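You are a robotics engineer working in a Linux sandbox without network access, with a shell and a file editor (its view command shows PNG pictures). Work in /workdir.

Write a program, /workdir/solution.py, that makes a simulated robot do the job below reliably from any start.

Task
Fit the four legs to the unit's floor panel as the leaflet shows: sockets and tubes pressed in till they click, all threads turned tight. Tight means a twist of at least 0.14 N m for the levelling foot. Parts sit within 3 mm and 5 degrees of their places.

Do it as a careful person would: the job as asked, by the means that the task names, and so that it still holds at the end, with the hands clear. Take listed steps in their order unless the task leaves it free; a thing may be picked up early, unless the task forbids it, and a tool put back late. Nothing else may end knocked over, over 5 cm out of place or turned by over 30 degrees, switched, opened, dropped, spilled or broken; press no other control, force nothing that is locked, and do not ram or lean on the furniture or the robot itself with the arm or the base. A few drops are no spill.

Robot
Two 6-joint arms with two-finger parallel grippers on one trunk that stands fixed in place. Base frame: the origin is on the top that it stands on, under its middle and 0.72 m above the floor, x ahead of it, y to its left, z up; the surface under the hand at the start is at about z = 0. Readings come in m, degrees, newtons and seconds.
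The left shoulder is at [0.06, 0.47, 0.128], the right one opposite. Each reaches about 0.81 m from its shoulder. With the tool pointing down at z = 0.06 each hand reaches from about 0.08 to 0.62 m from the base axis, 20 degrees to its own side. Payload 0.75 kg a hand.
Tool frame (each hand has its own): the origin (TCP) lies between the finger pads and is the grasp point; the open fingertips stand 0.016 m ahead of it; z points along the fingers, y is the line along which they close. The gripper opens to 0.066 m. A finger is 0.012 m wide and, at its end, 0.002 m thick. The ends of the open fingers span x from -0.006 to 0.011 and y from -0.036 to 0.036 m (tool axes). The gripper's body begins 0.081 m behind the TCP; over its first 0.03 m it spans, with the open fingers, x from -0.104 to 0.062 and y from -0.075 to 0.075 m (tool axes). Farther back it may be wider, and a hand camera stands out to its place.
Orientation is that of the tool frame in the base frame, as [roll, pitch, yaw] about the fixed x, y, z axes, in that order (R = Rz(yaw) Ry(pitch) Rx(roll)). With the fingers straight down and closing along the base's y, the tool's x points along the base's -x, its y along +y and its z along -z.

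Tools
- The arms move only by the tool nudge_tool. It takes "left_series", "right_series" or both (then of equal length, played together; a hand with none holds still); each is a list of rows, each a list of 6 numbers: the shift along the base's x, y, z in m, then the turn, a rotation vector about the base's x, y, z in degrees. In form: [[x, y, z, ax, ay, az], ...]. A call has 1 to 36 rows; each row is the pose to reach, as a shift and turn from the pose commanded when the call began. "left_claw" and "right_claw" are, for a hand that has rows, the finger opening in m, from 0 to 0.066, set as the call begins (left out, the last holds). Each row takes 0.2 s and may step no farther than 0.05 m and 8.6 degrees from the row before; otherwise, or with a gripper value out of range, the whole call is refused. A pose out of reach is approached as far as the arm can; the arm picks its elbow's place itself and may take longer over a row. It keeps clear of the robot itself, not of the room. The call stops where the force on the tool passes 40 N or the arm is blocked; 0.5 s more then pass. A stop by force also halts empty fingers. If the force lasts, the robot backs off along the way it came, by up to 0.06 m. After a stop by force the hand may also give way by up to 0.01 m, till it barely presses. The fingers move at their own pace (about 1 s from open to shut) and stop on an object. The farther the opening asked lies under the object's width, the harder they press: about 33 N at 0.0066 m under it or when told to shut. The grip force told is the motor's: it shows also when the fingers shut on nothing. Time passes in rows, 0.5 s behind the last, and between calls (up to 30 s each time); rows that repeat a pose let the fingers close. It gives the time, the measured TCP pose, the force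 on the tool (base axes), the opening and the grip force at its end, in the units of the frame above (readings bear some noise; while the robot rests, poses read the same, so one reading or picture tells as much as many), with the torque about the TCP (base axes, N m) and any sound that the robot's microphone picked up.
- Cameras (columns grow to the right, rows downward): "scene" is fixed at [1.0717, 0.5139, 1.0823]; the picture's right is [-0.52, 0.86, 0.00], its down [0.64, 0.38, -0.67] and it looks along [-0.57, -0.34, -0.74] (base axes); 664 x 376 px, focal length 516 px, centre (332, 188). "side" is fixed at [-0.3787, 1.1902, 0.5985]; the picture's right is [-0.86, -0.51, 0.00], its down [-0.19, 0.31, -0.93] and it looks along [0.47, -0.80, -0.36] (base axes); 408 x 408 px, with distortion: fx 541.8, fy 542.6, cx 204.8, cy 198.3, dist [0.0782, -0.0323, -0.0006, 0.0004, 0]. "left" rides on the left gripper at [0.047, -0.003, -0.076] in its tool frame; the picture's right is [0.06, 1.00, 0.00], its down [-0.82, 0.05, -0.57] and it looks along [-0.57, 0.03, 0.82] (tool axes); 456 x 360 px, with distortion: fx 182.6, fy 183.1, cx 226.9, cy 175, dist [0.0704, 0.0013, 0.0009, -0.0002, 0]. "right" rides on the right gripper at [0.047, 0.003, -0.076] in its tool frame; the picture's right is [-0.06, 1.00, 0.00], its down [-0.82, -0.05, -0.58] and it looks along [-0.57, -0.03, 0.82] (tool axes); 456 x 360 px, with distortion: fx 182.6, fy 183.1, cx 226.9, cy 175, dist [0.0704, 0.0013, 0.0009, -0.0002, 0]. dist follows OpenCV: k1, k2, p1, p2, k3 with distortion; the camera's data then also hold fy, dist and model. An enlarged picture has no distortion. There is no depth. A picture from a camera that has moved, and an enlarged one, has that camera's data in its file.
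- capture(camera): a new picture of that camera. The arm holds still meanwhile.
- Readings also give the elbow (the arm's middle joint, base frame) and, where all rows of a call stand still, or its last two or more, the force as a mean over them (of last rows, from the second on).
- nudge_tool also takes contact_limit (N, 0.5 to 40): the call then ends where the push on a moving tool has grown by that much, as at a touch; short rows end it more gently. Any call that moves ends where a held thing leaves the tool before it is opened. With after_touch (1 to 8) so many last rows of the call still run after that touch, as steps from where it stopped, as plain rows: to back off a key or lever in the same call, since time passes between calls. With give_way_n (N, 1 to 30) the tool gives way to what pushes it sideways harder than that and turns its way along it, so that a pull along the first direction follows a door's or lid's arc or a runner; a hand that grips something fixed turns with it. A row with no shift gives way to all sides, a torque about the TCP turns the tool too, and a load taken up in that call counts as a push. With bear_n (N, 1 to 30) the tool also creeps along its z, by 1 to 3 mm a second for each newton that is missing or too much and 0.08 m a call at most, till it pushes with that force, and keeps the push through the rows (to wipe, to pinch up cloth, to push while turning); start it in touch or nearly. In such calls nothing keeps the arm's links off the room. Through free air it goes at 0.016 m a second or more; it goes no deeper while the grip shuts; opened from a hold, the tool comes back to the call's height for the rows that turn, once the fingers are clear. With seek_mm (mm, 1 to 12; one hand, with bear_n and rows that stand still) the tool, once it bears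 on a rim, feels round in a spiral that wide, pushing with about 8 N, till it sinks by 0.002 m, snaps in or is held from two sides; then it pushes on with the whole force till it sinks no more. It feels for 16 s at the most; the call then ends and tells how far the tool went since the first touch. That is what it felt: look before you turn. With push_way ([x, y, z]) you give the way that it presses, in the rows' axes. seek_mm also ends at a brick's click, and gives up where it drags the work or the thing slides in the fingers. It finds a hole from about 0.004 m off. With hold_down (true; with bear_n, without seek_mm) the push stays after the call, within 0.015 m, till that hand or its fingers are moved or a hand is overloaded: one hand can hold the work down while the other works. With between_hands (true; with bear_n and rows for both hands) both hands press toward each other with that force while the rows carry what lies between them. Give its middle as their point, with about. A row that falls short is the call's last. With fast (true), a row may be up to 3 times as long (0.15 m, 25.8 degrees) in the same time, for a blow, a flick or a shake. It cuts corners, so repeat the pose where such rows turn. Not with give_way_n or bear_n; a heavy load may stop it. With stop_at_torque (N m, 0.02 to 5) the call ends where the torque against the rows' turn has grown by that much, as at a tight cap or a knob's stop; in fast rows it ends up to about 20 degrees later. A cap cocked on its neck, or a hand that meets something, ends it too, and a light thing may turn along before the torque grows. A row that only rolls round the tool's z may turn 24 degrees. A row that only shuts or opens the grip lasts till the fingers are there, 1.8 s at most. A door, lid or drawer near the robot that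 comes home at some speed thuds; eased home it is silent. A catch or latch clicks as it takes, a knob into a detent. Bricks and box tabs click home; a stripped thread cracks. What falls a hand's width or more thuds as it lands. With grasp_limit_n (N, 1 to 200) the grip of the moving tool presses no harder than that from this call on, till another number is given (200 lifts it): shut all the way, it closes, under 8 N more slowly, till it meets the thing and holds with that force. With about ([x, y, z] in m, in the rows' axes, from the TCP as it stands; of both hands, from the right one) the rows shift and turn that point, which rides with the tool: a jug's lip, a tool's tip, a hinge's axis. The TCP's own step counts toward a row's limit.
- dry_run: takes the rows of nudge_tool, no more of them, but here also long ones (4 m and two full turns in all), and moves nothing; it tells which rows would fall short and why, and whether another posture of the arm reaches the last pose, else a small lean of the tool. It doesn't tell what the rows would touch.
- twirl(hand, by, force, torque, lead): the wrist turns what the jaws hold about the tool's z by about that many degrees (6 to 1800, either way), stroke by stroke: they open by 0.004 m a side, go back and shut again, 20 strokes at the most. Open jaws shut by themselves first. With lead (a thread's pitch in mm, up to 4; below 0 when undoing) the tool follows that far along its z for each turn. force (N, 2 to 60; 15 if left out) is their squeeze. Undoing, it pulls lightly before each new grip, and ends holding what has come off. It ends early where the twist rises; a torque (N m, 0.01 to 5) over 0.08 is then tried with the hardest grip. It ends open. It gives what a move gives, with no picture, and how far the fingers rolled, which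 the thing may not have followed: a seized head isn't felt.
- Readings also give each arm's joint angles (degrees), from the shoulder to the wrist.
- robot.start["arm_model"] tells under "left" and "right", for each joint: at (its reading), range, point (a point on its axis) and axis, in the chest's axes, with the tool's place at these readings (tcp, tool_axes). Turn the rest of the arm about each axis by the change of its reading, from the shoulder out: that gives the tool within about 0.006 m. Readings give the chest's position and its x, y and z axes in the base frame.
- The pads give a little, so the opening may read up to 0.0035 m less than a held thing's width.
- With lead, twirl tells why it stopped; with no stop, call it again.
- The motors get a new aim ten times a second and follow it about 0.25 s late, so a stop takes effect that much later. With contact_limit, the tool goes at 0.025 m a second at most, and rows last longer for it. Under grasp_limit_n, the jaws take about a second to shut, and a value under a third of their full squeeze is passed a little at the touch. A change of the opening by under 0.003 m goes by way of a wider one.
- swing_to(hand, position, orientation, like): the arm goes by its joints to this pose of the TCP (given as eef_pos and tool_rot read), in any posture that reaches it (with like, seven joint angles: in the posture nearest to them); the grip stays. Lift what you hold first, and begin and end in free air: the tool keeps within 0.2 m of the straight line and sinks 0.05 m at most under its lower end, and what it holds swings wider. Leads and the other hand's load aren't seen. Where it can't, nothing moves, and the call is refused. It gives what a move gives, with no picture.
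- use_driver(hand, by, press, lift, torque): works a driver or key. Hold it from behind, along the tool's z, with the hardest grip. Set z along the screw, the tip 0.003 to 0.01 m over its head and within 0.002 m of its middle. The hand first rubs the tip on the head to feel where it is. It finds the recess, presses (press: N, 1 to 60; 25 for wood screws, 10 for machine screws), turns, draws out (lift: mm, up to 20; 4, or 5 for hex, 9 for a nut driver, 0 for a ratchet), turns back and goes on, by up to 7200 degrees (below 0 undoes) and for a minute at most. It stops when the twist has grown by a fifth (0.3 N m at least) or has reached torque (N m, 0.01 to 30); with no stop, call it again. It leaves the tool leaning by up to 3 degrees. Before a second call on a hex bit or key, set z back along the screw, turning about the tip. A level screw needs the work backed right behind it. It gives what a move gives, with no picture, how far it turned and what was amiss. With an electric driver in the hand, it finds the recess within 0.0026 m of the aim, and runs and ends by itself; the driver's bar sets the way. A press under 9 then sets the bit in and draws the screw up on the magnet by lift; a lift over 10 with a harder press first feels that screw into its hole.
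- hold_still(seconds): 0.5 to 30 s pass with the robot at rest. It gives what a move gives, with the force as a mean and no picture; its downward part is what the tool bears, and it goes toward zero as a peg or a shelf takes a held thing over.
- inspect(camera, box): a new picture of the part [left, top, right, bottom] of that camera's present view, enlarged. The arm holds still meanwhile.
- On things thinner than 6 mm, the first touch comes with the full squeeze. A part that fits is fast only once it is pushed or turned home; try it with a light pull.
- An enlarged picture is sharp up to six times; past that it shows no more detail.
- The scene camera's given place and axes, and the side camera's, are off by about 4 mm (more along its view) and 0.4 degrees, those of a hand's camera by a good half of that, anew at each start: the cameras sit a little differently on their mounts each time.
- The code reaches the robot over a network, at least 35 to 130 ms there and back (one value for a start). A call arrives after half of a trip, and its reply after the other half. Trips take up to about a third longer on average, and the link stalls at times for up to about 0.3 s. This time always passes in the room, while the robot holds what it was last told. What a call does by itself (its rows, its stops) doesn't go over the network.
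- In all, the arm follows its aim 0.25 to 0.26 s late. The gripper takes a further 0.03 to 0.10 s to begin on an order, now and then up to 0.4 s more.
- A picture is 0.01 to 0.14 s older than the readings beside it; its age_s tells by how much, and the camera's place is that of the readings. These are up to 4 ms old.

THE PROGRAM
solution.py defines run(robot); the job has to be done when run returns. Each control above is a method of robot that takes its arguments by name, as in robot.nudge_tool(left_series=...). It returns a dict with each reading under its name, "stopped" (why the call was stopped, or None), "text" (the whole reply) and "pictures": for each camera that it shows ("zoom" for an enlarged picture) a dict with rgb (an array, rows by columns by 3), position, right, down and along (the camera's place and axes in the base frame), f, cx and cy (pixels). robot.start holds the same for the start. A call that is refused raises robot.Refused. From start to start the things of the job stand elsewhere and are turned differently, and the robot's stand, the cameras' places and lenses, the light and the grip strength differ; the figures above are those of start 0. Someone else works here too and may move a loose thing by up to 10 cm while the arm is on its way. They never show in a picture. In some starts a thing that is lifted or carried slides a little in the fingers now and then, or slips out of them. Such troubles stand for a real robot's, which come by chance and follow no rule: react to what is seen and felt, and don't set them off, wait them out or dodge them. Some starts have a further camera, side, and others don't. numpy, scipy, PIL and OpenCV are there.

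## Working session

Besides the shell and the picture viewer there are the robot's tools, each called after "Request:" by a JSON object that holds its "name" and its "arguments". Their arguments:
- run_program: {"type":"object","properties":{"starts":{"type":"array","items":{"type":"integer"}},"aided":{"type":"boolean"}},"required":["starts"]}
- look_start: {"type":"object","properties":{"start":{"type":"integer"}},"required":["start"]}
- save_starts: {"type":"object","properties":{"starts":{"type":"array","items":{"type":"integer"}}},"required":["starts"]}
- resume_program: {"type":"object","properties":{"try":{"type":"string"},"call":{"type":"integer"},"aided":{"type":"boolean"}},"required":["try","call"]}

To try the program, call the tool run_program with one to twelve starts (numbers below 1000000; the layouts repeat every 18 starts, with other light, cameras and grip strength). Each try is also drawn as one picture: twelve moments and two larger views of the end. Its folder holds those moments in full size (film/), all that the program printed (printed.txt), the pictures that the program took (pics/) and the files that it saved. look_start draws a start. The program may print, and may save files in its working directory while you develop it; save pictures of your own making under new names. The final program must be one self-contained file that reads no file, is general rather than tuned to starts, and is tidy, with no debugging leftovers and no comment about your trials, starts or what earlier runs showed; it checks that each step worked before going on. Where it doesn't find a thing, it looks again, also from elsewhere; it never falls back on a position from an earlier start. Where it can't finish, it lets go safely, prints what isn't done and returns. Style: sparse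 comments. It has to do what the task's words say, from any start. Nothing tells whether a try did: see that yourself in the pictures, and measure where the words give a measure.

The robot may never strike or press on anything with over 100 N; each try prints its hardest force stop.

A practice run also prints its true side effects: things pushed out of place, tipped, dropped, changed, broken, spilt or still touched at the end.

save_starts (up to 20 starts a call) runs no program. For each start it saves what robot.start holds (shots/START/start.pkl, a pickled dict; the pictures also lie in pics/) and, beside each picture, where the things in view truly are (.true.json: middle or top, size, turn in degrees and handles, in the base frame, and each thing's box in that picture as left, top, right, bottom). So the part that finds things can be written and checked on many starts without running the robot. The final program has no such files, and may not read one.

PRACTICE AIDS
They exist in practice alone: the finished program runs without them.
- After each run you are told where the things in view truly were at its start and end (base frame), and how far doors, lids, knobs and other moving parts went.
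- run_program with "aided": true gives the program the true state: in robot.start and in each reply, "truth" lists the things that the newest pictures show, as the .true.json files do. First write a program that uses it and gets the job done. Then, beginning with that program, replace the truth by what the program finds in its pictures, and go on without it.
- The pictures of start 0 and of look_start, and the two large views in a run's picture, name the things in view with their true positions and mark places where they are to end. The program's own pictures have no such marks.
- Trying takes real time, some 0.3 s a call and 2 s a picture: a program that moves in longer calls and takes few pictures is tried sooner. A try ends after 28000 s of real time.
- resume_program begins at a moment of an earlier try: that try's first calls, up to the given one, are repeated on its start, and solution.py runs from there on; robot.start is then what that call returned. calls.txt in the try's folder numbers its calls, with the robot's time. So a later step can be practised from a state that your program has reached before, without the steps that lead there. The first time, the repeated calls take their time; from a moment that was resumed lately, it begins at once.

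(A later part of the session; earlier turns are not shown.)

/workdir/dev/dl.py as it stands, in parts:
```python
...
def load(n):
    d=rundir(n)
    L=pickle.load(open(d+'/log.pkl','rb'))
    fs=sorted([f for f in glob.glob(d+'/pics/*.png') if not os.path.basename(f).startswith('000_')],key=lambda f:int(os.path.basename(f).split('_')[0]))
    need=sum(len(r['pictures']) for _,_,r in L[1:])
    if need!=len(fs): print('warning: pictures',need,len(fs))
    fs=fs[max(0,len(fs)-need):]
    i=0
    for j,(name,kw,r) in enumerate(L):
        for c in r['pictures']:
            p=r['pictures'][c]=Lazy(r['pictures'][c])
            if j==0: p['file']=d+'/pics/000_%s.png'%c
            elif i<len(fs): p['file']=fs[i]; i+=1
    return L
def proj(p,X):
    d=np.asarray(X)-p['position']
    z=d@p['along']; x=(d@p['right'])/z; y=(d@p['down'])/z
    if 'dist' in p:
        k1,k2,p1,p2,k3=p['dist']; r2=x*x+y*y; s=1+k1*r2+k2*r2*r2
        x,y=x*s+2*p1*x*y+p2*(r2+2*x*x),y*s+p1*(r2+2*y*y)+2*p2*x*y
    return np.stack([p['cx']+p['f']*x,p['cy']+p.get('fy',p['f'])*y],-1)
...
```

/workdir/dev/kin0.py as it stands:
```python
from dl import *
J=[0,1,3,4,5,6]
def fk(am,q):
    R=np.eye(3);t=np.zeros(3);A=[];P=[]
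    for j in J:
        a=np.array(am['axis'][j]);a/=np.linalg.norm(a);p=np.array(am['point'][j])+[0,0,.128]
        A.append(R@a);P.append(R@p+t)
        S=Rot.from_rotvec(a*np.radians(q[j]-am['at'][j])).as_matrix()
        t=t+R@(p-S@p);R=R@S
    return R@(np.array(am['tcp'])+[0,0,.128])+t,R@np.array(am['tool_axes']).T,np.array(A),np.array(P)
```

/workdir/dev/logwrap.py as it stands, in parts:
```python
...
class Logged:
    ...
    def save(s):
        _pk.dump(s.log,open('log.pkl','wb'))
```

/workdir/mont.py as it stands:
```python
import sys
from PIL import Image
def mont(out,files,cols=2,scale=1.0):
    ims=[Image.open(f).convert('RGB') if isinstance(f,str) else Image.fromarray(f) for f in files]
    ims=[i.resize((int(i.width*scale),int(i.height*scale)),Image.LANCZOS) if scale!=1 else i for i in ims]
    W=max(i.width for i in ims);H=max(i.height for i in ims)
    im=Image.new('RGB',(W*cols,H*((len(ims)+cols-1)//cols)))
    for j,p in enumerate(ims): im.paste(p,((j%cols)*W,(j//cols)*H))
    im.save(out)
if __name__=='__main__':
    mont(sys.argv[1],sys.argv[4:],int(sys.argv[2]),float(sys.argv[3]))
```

```bash
cd /workdir; cat >> dev/kin0.py <<'E'
AX=np.array([[0,0,1],[0,1,0],[0,1,0],[0,0,1],[0,1,0],[0,0,1.]])
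PT=np.array([[0,0,0],[0,0,0],[.05955,0,.3],[.05955,0,.6],[.05955,0,.6],[.05955,0,.6]])
def FK(h,q):
    s=1 if h=='left' else -1
    R=np.eye(3);t=np.array([.06,.47*s,.128]);A=[];P=[]
    for a,p,v in zip(AX*[1,1,-s],PT,q):
        A.append(R@a);P.append(R@p+t)
        S=Rot.from_rotvec(a*v).as_matrix()
        t=t+R@(p-S@p);R=R@S
    t=R@[.05955,0,.8]+t;A=np.array(A);P=np.array(P)
    return t,R,np.vstack([np.cross(A,t-P).T,A.T]),A,P
def IK(h,p,R,q):
    q=np.array(q)
    for i in range(6):
        t,S,Jm,_,_=FK(h,q)
        q=q+np.linalg.solve(Jm,np.r_[p-t,Rot.from_matrix(R@S.T).as_rotvec()])
    return q
def qof(h,r):
    q=np.radians(r[h+'_joint angles'])[J]
    return IK(h,np.array(r[h+'_eef_pos']),Rot.from_euler('xyz',r[h+'_tool_rot'],degrees=True).as_matrix(),q),q
E
cat > /tmp/a.py <<'E'
import sys; sys.path.insert(0,'/workdir/dev')
from kin0 import *
L=load('/workdir/runs/004_start17')
h='left';qp=None
for i,(n,kw,r) in enumerate(L):
    if 'cmd' not in r: continue
    q,q0=qof(h,r); qc=IK(h,*r['cmd'][h],q); t,R,Jm,A,P=FK(h,q)
    tau=Jm.T@np.r_[r[h+'_wrist_force'],r[h+'_ft_torque']]
    f=lambda v,k=2:' '.join('%5.*f'%(k,a) for a in v)
    if qp is not None and i<84: print(i,'%5.1f'%r['time'],'e',f((t-r['cmd'][h][0])*1e3,1),'| dq',f(np.degrees(q-qp),1),'| s',f(np.degrees(qc-q)),'| tau',f(tau))
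    qp=q
E
python3 /tmp/a.py
```

```text
6   6.0 e  -4.8   0.8  -8.3 | dq  -0.0   0.2  -0.1  -1.2  -0.4  -0.1 | s  0.00 -0.53 -0.90 -0.39 -0.33 -0.13 | tau  0.27  0.79  2.81  0.33  1.67  0.13
7   6.8 e   0.5  -0.1 -12.1 | dq   2.2  -1.8   0.8  -4.3  -3.1  -0.3 | s  0.19 -1.54 -0.22 -0.35  0.06 -0.37 | tau  0.04 -0.18 -2.31  0.03 -1.50  0.10
8   7.8 e  -0.2  -3.2 -11.8 | dq  -0.4  -1.3   1.1  -0.8  -0.1  -2.2 | s -0.33 -1.68 -0.02 -0.20 -0.08 -0.58 | tau  0.14 -0.20 -2.55  0.09 -1.72  0.15
9   8.6 e  -0.1  -2.1 -11.5 | dq  -0.2  -0.1   0.1   0.1   0.1  -0.2 | s -0.30 -1.51 -0.21  0.05  0.08 -0.14 | tau  0.49 -0.12 -2.23  0.09 -1.57  0.07
10   9.5 e  -1.7  -1.7  -8.3 | dq  -0.2  -0.1   0.1   0.2  -0.3  -0.1 | s -0.35 -1.00 -0.25  0.03 -0.19 -0.11 | tau  0.47 -0.10 -0.84  0.10 -0.44 -0.01
11  10.3 e  -0.1  -1.6  -9.5 | dq  -0.1   0.0  -0.1   0.0   0.2   0.0 | s -0.19 -1.47  0.14 -0.04 -0.40  0.12 | tau -0.18 -0.06 -1.39 -0.19 -1.01  0.01
12  11.2 e  -2.1  -1.0  -9.6 | dq  -0.1  -0.0   0.1  -0.0  -0.0   0.0 | s -0.25 -1.10 -0.36 -0.02 -0.29 -0.05 | tau  0.14  0.86  1.21  0.13  0.35  0.04
13  12.1 e  -3.6  -0.3  -8.5 | dq  -0.1  -0.0  -0.2   0.0   0.2  -0.0 | s -0.26 -0.76 -0.57 -0.02 -0.42 -0.15 | tau  0.24  0.73  2.27  0.24  1.16  0.06
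14  12.9 e  -3.7  -0.1  -7.5 | dq  -0.2   0.1  -0.4   0.0  -0.0  -0.2 | s -0.23 -0.55 -0.65 -0.05 -0.33 -0.12 | tau -0.17  0.83  2.87  0.12  1.54  0.08
15  13.7 e  -3.7  -0.1  -7.6 | dq  -0.1   0.3  -0.4   0.0   0.1  -0.1 | s -0.23 -0.55 -0.67 -0.04 -0.31 -0.12 | tau -0.06  0.83  2.52  0.13  1.27  0.07
16  14.6 e  -4.2   0.5  -8.3 | dq  -0.2   0.3  -0.3   0.0   0.1  -0.1 | s -0.17 -0.53 -0.82 -0.06 -0.32 -0.16 | tau -0.27  0.56  2.84  0.04  1.71  0.09
17  15.5 e  -3.8   0.5  -8.0 | dq  -0.1   0.3  -0.4  -0.0  -0.0  -0.1 | s -0.16 -0.50 -0.81 -0.03 -0.23 -0.16 | tau -0.04  0.44  2.60  0.12  1.56  0.05
18  16.4 e  -1.6   0.6  -7.9 | dq  -0.0   0.0  -0.0   0.0   0.0  -0.0 | s -0.00 -0.86 -0.32 -0.05 -0.34  0.01 | tau -0.45 -0.08  0.40 -0.23  0.27 -0.00
19  17.2 e   0.4   0.6  -7.9 | dq   0.0   0.0   0.0   0.0   0.0   0.0 | s  0.13 -1.20  0.12 -0.06 -0.42  0.15 | tau  0.02 -0.15 -0.83 -0.06 -0.51  0.02
20  18.1 e   1.5   0.8  -9.0 | dq   0.0  -0.0   0.3   0.0  -0.1   0.0 | s  0.24 -1.49  0.29 -0.10 -0.43  0.27 | tau  0.11 -0.59 -2.32 -0.19 -1.30 -0.09
21  18.9 e   1.2   1.5 -10.7 | dq   0.1  -0.2   0.5  -0.0   0.0   0.1 | s  0.31 -1.66  0.19 -0.10 -0.51  0.35 | tau  0.04  0.05 -2.37 -0.21 -1.64 -0.10
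22  19.8 e   1.5   1.5 -11.0 | dq   0.1  -0.3   0.4  -0.0  -0.1   0.0 | s  0.34 -1.72  0.19 -0.11 -0.45  0.47 | tau -0.26 -0.32 -2.74 -0.37 -1.69 -0.12
23  20.6 e   1.8   0.9 -10.7 | dq   0.2  -0.2   0.3  -0.0   0.0   0.2 | s  0.29 -1.81  0.36 -0.11 -0.53  0.43 | tau  0.17  0.05 -2.15 -0.10 -1.45 -0.10
24  21.5 e   1.1   0.8 -10.5 | dq   0.2  -0.4   0.5  -0.0  -0.1   0.2 | s  0.23 -1.69  0.24 -0.11 -0.53  0.37 | tau -0.05 -0.04 -2.30 -0.20 -1.53 -0.11
25  22.3 e   1.3   0.2 -11.0 | dq   0.2  -0.2   0.4  -0.0  -0.1   0.2 | s  0.17 -1.79  0.26 -0.11 -0.45  0.30 | tau  0.10 -0.08 -2.01 -0.09 -1.28 -0.03
26  23.8 e   0.4   0.3  -9.4 | dq -15.1  -1.3   3.2   5.6   2.7   8.5 | s -0.14 -1.20 -0.33  0.38  0.27  0.27 | tau -0.17  0.09 -2.16 -0.23 -1.58 -0.10
27  24.6 e  -5.0  -1.5 -12.8 | dq  -0.4   0.0  -1.1  -0.0   1.8  -0.3 | s -0.31 -0.92 -1.34 -0.13  0.15 -0.45 | tau  0.42  0.96  1.56  0.36  0.46  0.09
28  25.5 e  -4.7  -1.8 -10.1 | dq  -0.6  -0.0  -0.2  -0.9   2.4  -0.2 | s -0.34 -0.62 -1.24 -0.12  0.15 -0.07 | tau  0.41  0.87  1.55  0.32  0.50  0.04
29  26.6 e  -1.5  -2.2 -10.3 | dq  -0.6  -0.0   0.0  -0.1  -0.5  -0.0 | s -0.30 -1.37 -0.34 -0.17 -0.22 -0.11 | tau  0.10  0.06 -1.86  0.08 -1.20  0.05
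30  27.4 e  -3.8   1.0  -7.2 | dq  -0.0   0.0  -0.1  -0.4  -1.0   0.0 | s  0.13 -0.31 -1.05 -0.15  0.14  0.09 | tau -0.32  0.44  1.34 -0.11  0.77 -0.01
31  28.3 e  -2.1   2.3  -7.3 | dq   0.1   0.0  -0.0   0.1  -0.3   0.5 | s  0.15 -0.78 -0.46  0.26 -0.29  0.39 | tau -0.29  0.39 -0.17 -0.25 -0.26 -0.07
32  29.1 e  -1.5   2.4  -8.2 | dq   0.1   0.0   0.0   0.1  -0.3   0.0 | s  0.21 -0.87 -0.52  0.21 -0.10  0.28 | tau -0.10  0.09 -0.64 -0.18 -0.38 -0.05
33  29.9 e  -1.5   0.3  -8.2 | dq   0.0   0.0  -0.0   0.0   0.0   0.0 | s -0.11 -0.94 -0.44  0.21 -0.12 -0.04 | tau  0.19 -0.12 -0.44  0.05 -0.14 -0.01
34  30.8 e  -1.5  -1.7  -8.2 | dq  -0.0  -0.0   0.0  -0.0  -0.0  -0.0 | s -0.41 -1.00 -0.36  0.20 -0.15 -0.34 | tau  0.40  0.15 -0.29  0.21 -0.15  0.03
35  31.7 e  -1.3  -1.8  -8.4 | dq  -0.3  -0.1   0.1   0.0  -0.2  -0.3 | s -0.40 -0.99 -0.41  0.17 -0.01 -0.33 | tau  0.03 -0.31 -1.31 -0.02 -0.63  0.08
36  32.5 e  -0.7  -1.9  -8.1 | dq  -0.3   0.0  -0.1  -0.0   0.1  -0.2 | s -0.40 -1.09 -0.23  0.17 -0.10 -0.43 | tau  0.48 -0.43 -1.32  0.30 -0.57  0.14
37  33.4 e  -0.6  -1.6  -8.2 | dq  -0.3  -0.0   0.1  -0.0  -0.0  -0.4 | s -0.36 -1.10 -0.24  0.19 -0.08 -0.29 | tau  0.01 -0.22 -1.36 -0.02 -0.87  0.07
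38  34.2 e  -0.3  -1.6  -8.2 | dq  -0.4   0.0  -0.0   0.1   0.0  -0.4 | s -0.31 -1.18 -0.13  0.10 -0.14 -0.23 | tau  0.29  0.03 -1.39  0.17 -1.00  0.08
39  35.1 e  -0.3   0.5  -8.2 | dq  -0.0  -0.0   0.0  -0.0  -0.0  -0.0 | s  0.01 -1.12 -0.21  0.11 -0.12  0.10 | tau  0.03 -0.17 -1.28 -0.03 -0.71  0.02
40  35.9 e  -0.4   2.4  -8.2 | dq   0.0  -0.0   0.0   0.0  -0.0   0.0 | s  0.30 -1.05 -0.30  0.11 -0.09  0.38 | tau  0.15  0.31 -1.02 -0.04 -0.93 -0.08
41  36.8 e  -0.7   2.5  -8.3 | dq   0.3  -0.0   0.1  -0.1  -0.1   0.3 | s  0.26 -0.96 -0.43  0.20 -0.01  0.43 | tau -0.18  0.02 -0.63 -0.17 -0.51 -0.09
42  37.6 e  -1.1   2.7  -8.2 | dq   0.3  -0.0   0.0   0.0   0.0   0.4 | s  0.29 -0.88 -0.51  0.19 -0.01  0.36 | tau -0.08  0.26 -0.44 -0.11 -0.40 -0.05
43  38.5 e  -1.5   2.0  -8.1 | dq   0.4   0.0  -0.0   0.0   0.0   0.3 | s  0.17 -0.82 -0.56  0.18 -0.01  0.34 | tau -0.29  0.12 -0.10 -0.25 -0.09 -0.09
44  39.4 e  -1.8   2.5  -8.1 | dq   0.2  -0.0   0.0   0.0   0.0   0.2 | s  0.24 -0.75 -0.65  0.17  0.00  0.41 | tau  0.18 -0.01 -0.07 -0.02 -0.03 -0.08
45  40.2 e  -2.1   2.0  -8.0 | dq   0.4   0.0  -0.1   0.0   0.0   0.4 | s  0.16 -0.71 -0.69  0.16 -0.01  0.33 | tau -0.33  0.35  0.77 -0.29  0.32 -0.08
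46  41.0 e  -2.1   2.9  -8.0 | dq   0.2   0.0  -0.0   0.0   0.0   0.2 | s  0.30 -0.67 -0.73  0.16  0.00  0.47 | tau -0.08  0.54  1.71 -0.15  0.78 -0.10
47  43.5 e   1.1   1.0  -9.4 | dq  16.8  -1.8   2.4   1.5  -0.9  32.4 | s  0.20 -1.59  0.08  0.05 -0.32  0.51 | tau -0.04  0.33 -1.64 -0.11 -1.23 -0.06
48  44.4 e   1.5   0.9  -9.1 | dq   0.7  -0.9   1.2  -0.2  -0.5   1.3 | s  0.23 -1.46 -0.03  0.04 -0.02  0.38 | tau -0.09 -0.12 -2.34 -0.01 -1.45 -0.05
49  45.2 e  -3.0   2.5  -6.9 | dq   1.7   2.6  -1.5  -3.9   2.9   0.4 | s  0.27 -0.30 -1.02 -0.29  0.20  0.04 | tau -0.11  0.28  2.00  0.07  1.13 -0.05
50  46.0 e  -2.7   3.2  -6.5 | dq   0.6   2.1  -2.8   1.4   0.9   0.1 | s  0.05 -0.26 -1.01  0.32  0.10  0.09 | tau  0.05  0.48  2.23 -0.02  1.25 -0.08
51  46.9 e  -0.1   2.0  -3.3 | dq   0.2   0.0  -0.1  -0.2  -0.3   0.4 | s  0.51 -0.40 -0.15 -0.45 -0.16  0.48 | tau -0.32 -0.47  0.08 -0.20  0.40 -0.11
52  47.8 e   0.8   2.1  -2.8 | dq   0.3   0.0   0.1  -0.4  -0.1   0.4 | s  0.42 -0.55  0.13 -0.13 -0.37  0.65 | tau -0.12 -0.40 -1.16 -0.12 -0.51 -0.11
53  48.6 e   0.7   1.4  -3.6 | dq   0.3  -0.0   0.1   0.0  -0.1   0.3 | s  0.40 -0.68  0.14 -0.28 -0.31  0.24 | tau -0.13 -0.67 -1.30 -0.13 -0.55 -0.07
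54  49.5 e   0.1   1.9  -5.6 | dq   0.0  -0.0   0.0  -0.1   0.2   0.0 | s  0.38 -0.75 -0.17 -0.22 -0.14  0.21 | tau -0.20  0.15  0.28 -0.02  0.00 -0.00
55  50.3 e  -1.0   2.6  -7.7 | dq  -0.0  -0.0   0.1   0.1   0.2  -0.1 | s  0.41 -0.77 -0.57 -0.27 -0.01  0.24 | tau -0.45  0.10  0.93 -0.20  0.47 -0.09
56  51.2 e  -1.6   2.4  -9.5 | dq   0.1   0.1  -0.1  -0.1   0.3   0.1 | s  0.31 -0.89 -0.77 -0.21  0.10  0.13 | tau -0.30  0.60  1.34 -0.06  0.50 -0.04
57  52.0 e  -2.5   3.2 -10.8 | dq  -0.1  -0.1  -0.0   0.0   0.4  -0.1 | s  0.37 -0.91 -1.03 -0.26  0.08  0.20 | tau -0.04  0.92  1.63  0.03  0.48 -0.06
58  52.9 e  -2.5   3.1 -11.5 | dq   0.1   0.0  -0.3  -0.1   0.4   0.0 | s  0.31 -1.01 -1.05 -0.19  0.07  0.14 | tau  0.04  0.85  1.53  0.07  0.49 -0.04
59  53.8 e  -2.5   3.1 -12.1 | dq  -0.0   0.0  -0.3   0.0   0.4   0.1 | s  0.33 -1.08 -1.07 -0.21  0.07  0.06 | tau -0.25  1.00  1.68 -0.07  0.49 -0.03
60  54.6 e  -2.3   3.0  -9.9 | dq   0.0  -0.0  -0.0  -0.0  -0.1  -0.1 | s  0.32 -0.99 -0.76 -0.19 -0.23  0.16 | tau -0.21  0.35  0.38 -0.10  0.15 -0.07
61  55.5 e  -0.8   2.1  -8.0 | dq  -0.0   0.1  -0.1   0.0  -0.4   0.0 | s  0.33 -0.98 -0.37 -0.21 -0.22  0.17 | tau -0.12 -0.21 -0.35 -0.06 -0.01 -0.05
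62  56.4 e  -0.1   1.7  -6.1 | dq  -0.0  -0.1   0.1   0.0  -0.3  -0.0 | s  0.36 -0.87 -0.12 -0.26 -0.26  0.20 | tau  0.21 -0.41 -1.34  0.06 -0.60 -0.06
63  57.2 e   0.3   1.1  -5.3 | dq   0.1  -0.0   0.3  -0.1  -0.5   0.0 | s  0.28 -0.77 -0.08 -0.20 -0.11  0.20 | tau -0.18 -0.53 -1.00 -0.08 -0.29 -0.04
64  58.1 e   0.5   1.1  -4.0 | dq  -0.0  -0.0   0.1  -0.0  -0.2   0.0 | s  0.29 -0.69  0.08 -0.18 -0.25  0.21 | tau -0.13 -0.78 -1.31 -0.16 -0.37 -0.09
65  58.9 e   0.8   0.8  -3.2 | dq  -0.0   0.0   0.2   0.1  -0.3  -0.0 | s  0.31 -0.67  0.21 -0.26 -0.29  0.25 | tau -0.29 -0.76 -0.87 -0.17 -0.10 -0.03
66  59.8 e   1.0   0.6  -2.3 | dq   0.0   0.0   0.2  -0.0  -0.3   0.0 | s  0.29 -0.62  0.34 -0.24 -0.36  0.24 | tau -0.35 -1.32 -1.16 -0.22  0.09 -0.02
67  60.6 e   1.3   0.4  -1.8 | dq   0.0   0.1   0.1  -0.0  -0.3   0.0 | s  0.29 -0.67  0.50 -0.25 -0.47  0.24 | tau -0.12 -0.83 -0.87 -0.10 -0.06 -0.09
68  63.1 e   0.2  -1.7  -6.5 | dq -20.6 -18.7  18.8   3.2  -4.2  21.6 | s -0.45 -1.04 -0.28  0.17  0.27 -0.12 | tau  0.24 -0.00 -2.01  0.15 -1.22 -0.07
69  64.0 e   1.0  -0.8  -6.1 | dq  -1.1  -0.3   0.9   0.5  -0.2  -2.1 | s  0.00 -1.09 -0.16 -0.17  0.31 -0.18 | tau  0.08 -0.01 -1.79  0.03 -1.08  0.06
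70  64.8 e   0.3  -0.5  -5.4 | dq  -2.2  -1.0   4.3   1.6  -3.1  -5.3 | s -0.33 -1.22  0.06  0.33 -0.13 -0.68 | tau  0.13  0.12 -1.64  0.18 -1.08  0.06
71  65.7 e   0.8  -0.9  -4.9 | dq  -3.8  -2.1   2.6   1.0   0.1  -4.3 | s -0.24 -1.04 -0.06  0.07  0.22 -0.36 | tau -0.08 -0.01 -1.70 -0.01 -1.20  0.04
72  66.7 e  -0.5  -0.4  -4.8 | dq  -0.5  -1.0   0.8   0.3  -0.2  -0.7 | s -0.17 -0.99 -0.10  0.11 -0.09 -0.35 | tau -0.07 -0.09 -2.12  0.07 -1.23  0.09
73  67.6 e  -0.3  -1.6  -6.4 | dq  -0.1  -0.8   0.1   0.1   0.3  -0.1 | s -0.52 -1.06 -0.35  0.17  0.31 -0.77 | tau -0.03  0.13 -1.36  0.08 -1.08  0.08
74  68.4 e  -1.0  -1.1  -4.8 | dq  -0.3  -0.4   0.1  -0.0   0.0  -0.8 | s -0.18 -0.70 -0.35 -0.10  0.11 -0.05 | tau  0.18 -0.08 -1.73  0.24 -0.97  0.08
75  69.6 e  -1.1  -0.8  -4.9 | dq  -0.1  -0.0   0.0  -0.0  -0.0  -0.1 | s -0.11 -0.69 -0.38 -0.10  0.13  0.02 | tau  0.19 -0.11 -1.85  0.36 -1.01  0.10
76  70.7 e  -1.3  -0.8  -5.0 | dq   0.0  -0.0   0.1   0.0  -0.0   0.1 | s -0.11 -0.65 -0.43 -0.10  0.15 -0.08 | tau  0.13  0.01 -1.53  0.24 -0.91  0.08
77  72.4 e  -1.4  -0.7  -5.1 | dq  -0.0   0.0  -0.0   0.0   0.1  -0.1 | s -0.07 -0.70 -0.41 -0.14  0.08 -0.02 | tau  0.12 -0.07 -1.93  0.17 -1.08  0.05
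78  75.0 e  -1.6  -0.8  -5.2 | dq   0.0  -0.0   0.0   0.0  -0.0   0.0 | s -0.09 -0.67 -0.46 -0.14  0.09 -0.05 | tau  0.18  0.22 -1.28  0.21 -0.92  0.03
79  79.7 e  -1.7  -0.6  -5.2 | dq  -0.0  -0.0   0.0  -0.0   0.0  -0.0 | s -0.05 -0.65 -0.48 -0.14  0.09 -0.00 | tau  0.17 -0.04 -0.62  0.22 -0.36  0.08
80  88.3 e  -1.9  -0.5  -5.1 | dq   0.0  -0.1   0.1  -0.0  -0.1   0.0 | s -0.05 -0.54 -0.55 -0.10  0.15 -0.01 | tau -0.04  0.11 -0.33  0.04 -0.31  0.08
81  90.0 e   0.9   1.0  -3.2 | dq  22.5  -7.0   3.9  -3.1   2.5  14.0 | s  0.49 -0.67 -0.14 -0.16  0.19  0.72 | tau -0.06 -0.19 -1.74 -0.12 -1.05 -0.08
82  90.9 e  -3.5   2.2  -8.2 | dq  -1.8  -1.7   0.0   0.2   3.5  -4.3 | s  0.23 -0.53 -1.24 -0.08  0.26  0.20 | tau  0.27  0.58  0.65  0.30 -0.28  0.06
83  91.8 e   0.3  -0.3  -2.4 | dq  -0.8  -1.8   2.7   0.7  -1.5  -0.1 | s -0.34 -0.86  0.11  0.30 -0.16 -0.14 | tau  0.11 -0.22 -1.95  0.13 -0.94  0.05
```

```bash
cd /workdir; cat > /tmp/a.py <<'E'
import sys; sys.path.insert(0,'/workdir/dev')
from dl import *
L=load(3);T=L[0][2]['truth']
out=[]
for k in (1,4,10,11,8,6):
    p=L[5+k][2]['pictures']['zoom'];c=np.array(T[k]['centre'])*[1,1,0]
    v=c-p['position'];print(np.degrees(np.arctan2(-v[2]-.03,np.hypot(*v[:2]))));v[2]=0;v/=np.linalg.norm(v);e=np.cross(v,[0,0,1])
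    S=6
    X,Z=np.meshgrid(np.arange(-40*S,40*S)/S/1e3,np.arange((105 if k in(8,11,6) else 60)*S,-25*S,-1)/S/1e3)
    u=proj(p,c+X[...,None]*e+Z[...,None]*[0,0,1]).astype('f4')
    im=cv2.remap(p['rgb'],u[...,0]-.5,u[...,1]-.5,cv2.INTER_CUBIC)
    im=(255*(im/255.)**.55).astype('u1').copy()
    top=int(round(Z[0,0]*1e3))
    for z in range(-20,top,10):
        for x in range(-40,41,10): cv2.drawMarker(im,((x+40)*S,(top-z)*S),(255,0,0),cv2.MARKER_CROSS,5)
        cv2.putText(im,str(z),(2,(top-z)*S),0,.4,(255,255,0))
    out.append(im)
Image.fromarray(np.vstack([np.hstack(out[:3]),np.hstack(out[3:])])).save('/tmp/m.png')
E
python3 /tmp/a.py
```

```text
17.115233657751553
34.218787573117744
31.12277480788763
33.62121915954741
15.797495451081783
35.391449608352396
```

View /tmp/m.png

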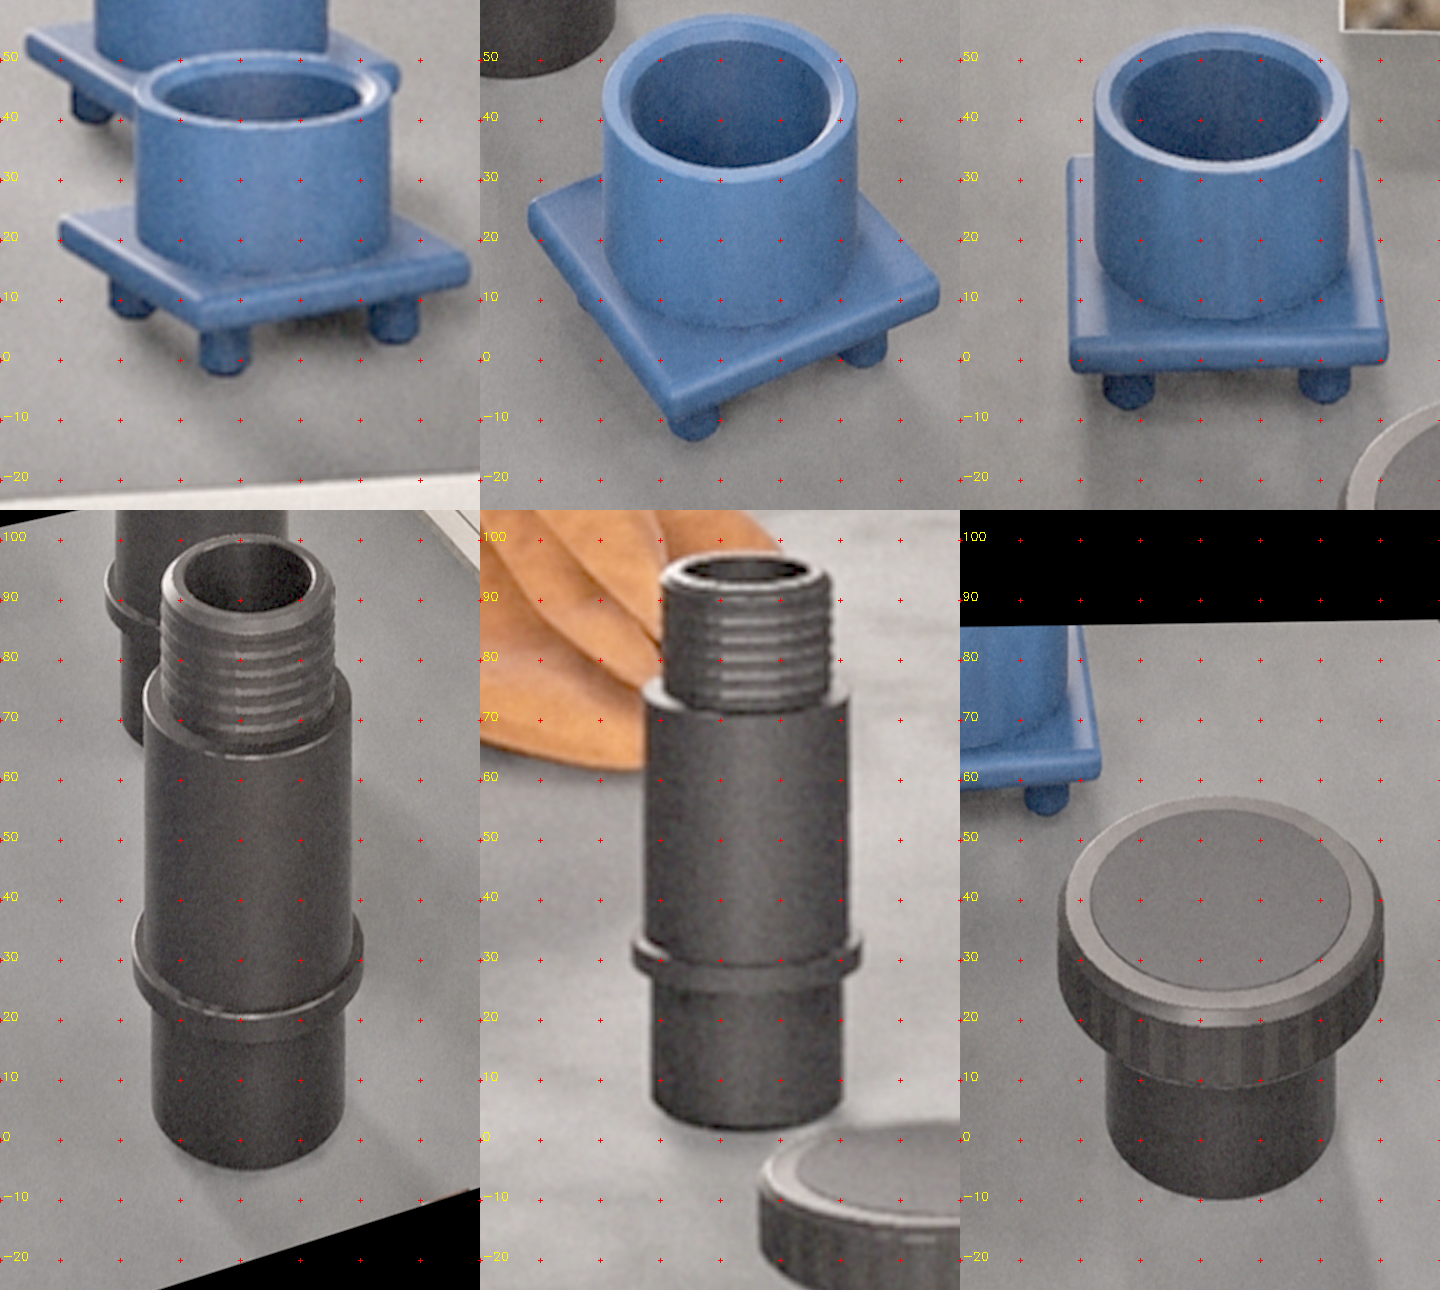

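```bash
cd /workdir; cat > /tmp/a.py <<'E'
import sys; sys.path.insert(0,'/workdir/dev')
from kin0 import *
ALL={j:[] for j in range(6)}
for run in('/workdir/runs/004_start17','/workdir/runs/004_start3'):
  L=load(run)
  for h in('left','right'):
    qp=None;rows=[]
    for i,(n,kw,r) in enumerate(L):
        if 'cmd' not in r: continue
        q,q0=qof(h,r); qc=IK(h,*r['cmd'][h],q); t,R,Jm,A,P=FK(h,q)
        lev=lambda j,X: A[j]@np.cross(X-P[j],[0,0,-1])
        cam=t+R@[-.05,0,-.1]
        f={0:[1],1:[1,lev(1,P[2]),lev(1,P[4])],2:[1,lev(2,P[4])],3:[1,lev(3,cam)],4:[1,lev(4,cam)],5:[1]}
        if qp is not None: rows.append((np.degrees(q-qp),np.degrees(qc-q),f))
        qp=q
    print(run,h,'q vs reading',np.degrees(q-q0))
    for j in range(6):
        E=[r for r in rows if abs(r[0][j])>.2]
        M=np.array([[np.sign(r[0][j])]+r[2][j] for r in E]);Y=np.array([r[1][j] for r in E]); ALL[j].append((M,Y))
        x=np.linalg.lstsq(M,Y,rcond=None)[0]; print('  ',j,len(E),x,(Y-M@x).std().round(3))
for j in range(6):
    M=np.vstack([a[0] for a in ALL[j]]);Y=np.concatenate([a[1] for a in ALL[j]])
    x=np.linalg.lstsq(M,Y,rcond=None)[0]; print('  ',j,len(Y),x,(Y-M@x).std().round(3))
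E
python3 /tmp/a.py
```

```text
/workdir/runs/004_start17 left q vs reading [-0.028  0.015 -0.054  0.015  0.045  0.066]
   0 42 [0.269 0.003] 0.134
   1 31 [  0.677   2.841   5.974 -11.336] 0.162
   2 36 [  0.529 -12.35   40.273] 0.223
   3 26 [ 0.197 -0.025 -1.504] 0.149
   4 42 [ 0.127 -0.325  7.774] 0.2
   5 37 [0.331 0.019] 0.205
/workdir/runs/004_start17 right q vs reading [ 0.048  0.043 -0.08  -0.038  0.017  0.022]
   0 38 [0.296 0.104] 0.109
   1 33 [  0.54   10.539  34.074 -37.542] 0.143
   2 40 [  0.473 -40.16  132.944] 0.254
   3 27 [ 0.122  0.064 -2.05 ] 0.132
   4 49 [ 0.103 -0.186  2.472] 0.176
   5 38 [0.283 0.03 ] 0.165
/workdir/runs/004_start3 left q vs reading [ 0.021 -0.012 -0.075  0.024 -0.025  0.019]
   0 40 [ 0.31 -0.01] 0.16
   1 31 [ 0.581  0.3   -2.388 -2.524] 0.198
   2 35 [  0.622 -15.5    50.923] 0.238
   3 27 [ 0.213 -0.007 -0.566] 0.132
   4 40 [ 0.118 -0.627 13.842] 0.206
   5 34 [0.351 0.022] 0.228
/workdir/runs/004_start3 right q vs reading [ 0.01   0.06  -0.083 -0.011  0.     0.067]
   0 38 [0.294 0.077] 0.2
   1 35 [  0.458   9.454  29.288 -33.378] 0.184
   2 35 [  0.534 -54.021 179.076] 0.283
   3 26 [ 0.17  -0.026  1.456] 0.111
   4 40 [ 0.24  -0.151  1.425] 0.199
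   5 40 [0.29  0.123] 0.252
   0 158 [0.296 0.042] 0.162
   1 130 [  0.551   2.948   7.521 -11.766] 0.2
   2 146 [ 0.512 -6.208 19.164] 0.29
   3 106 [ 0.174 -0.001 -0.224] 0.14
   4 171 [ 0.141 -0.076  0.462] 0.207
   5 149 [0.315 0.049] 0.221
```

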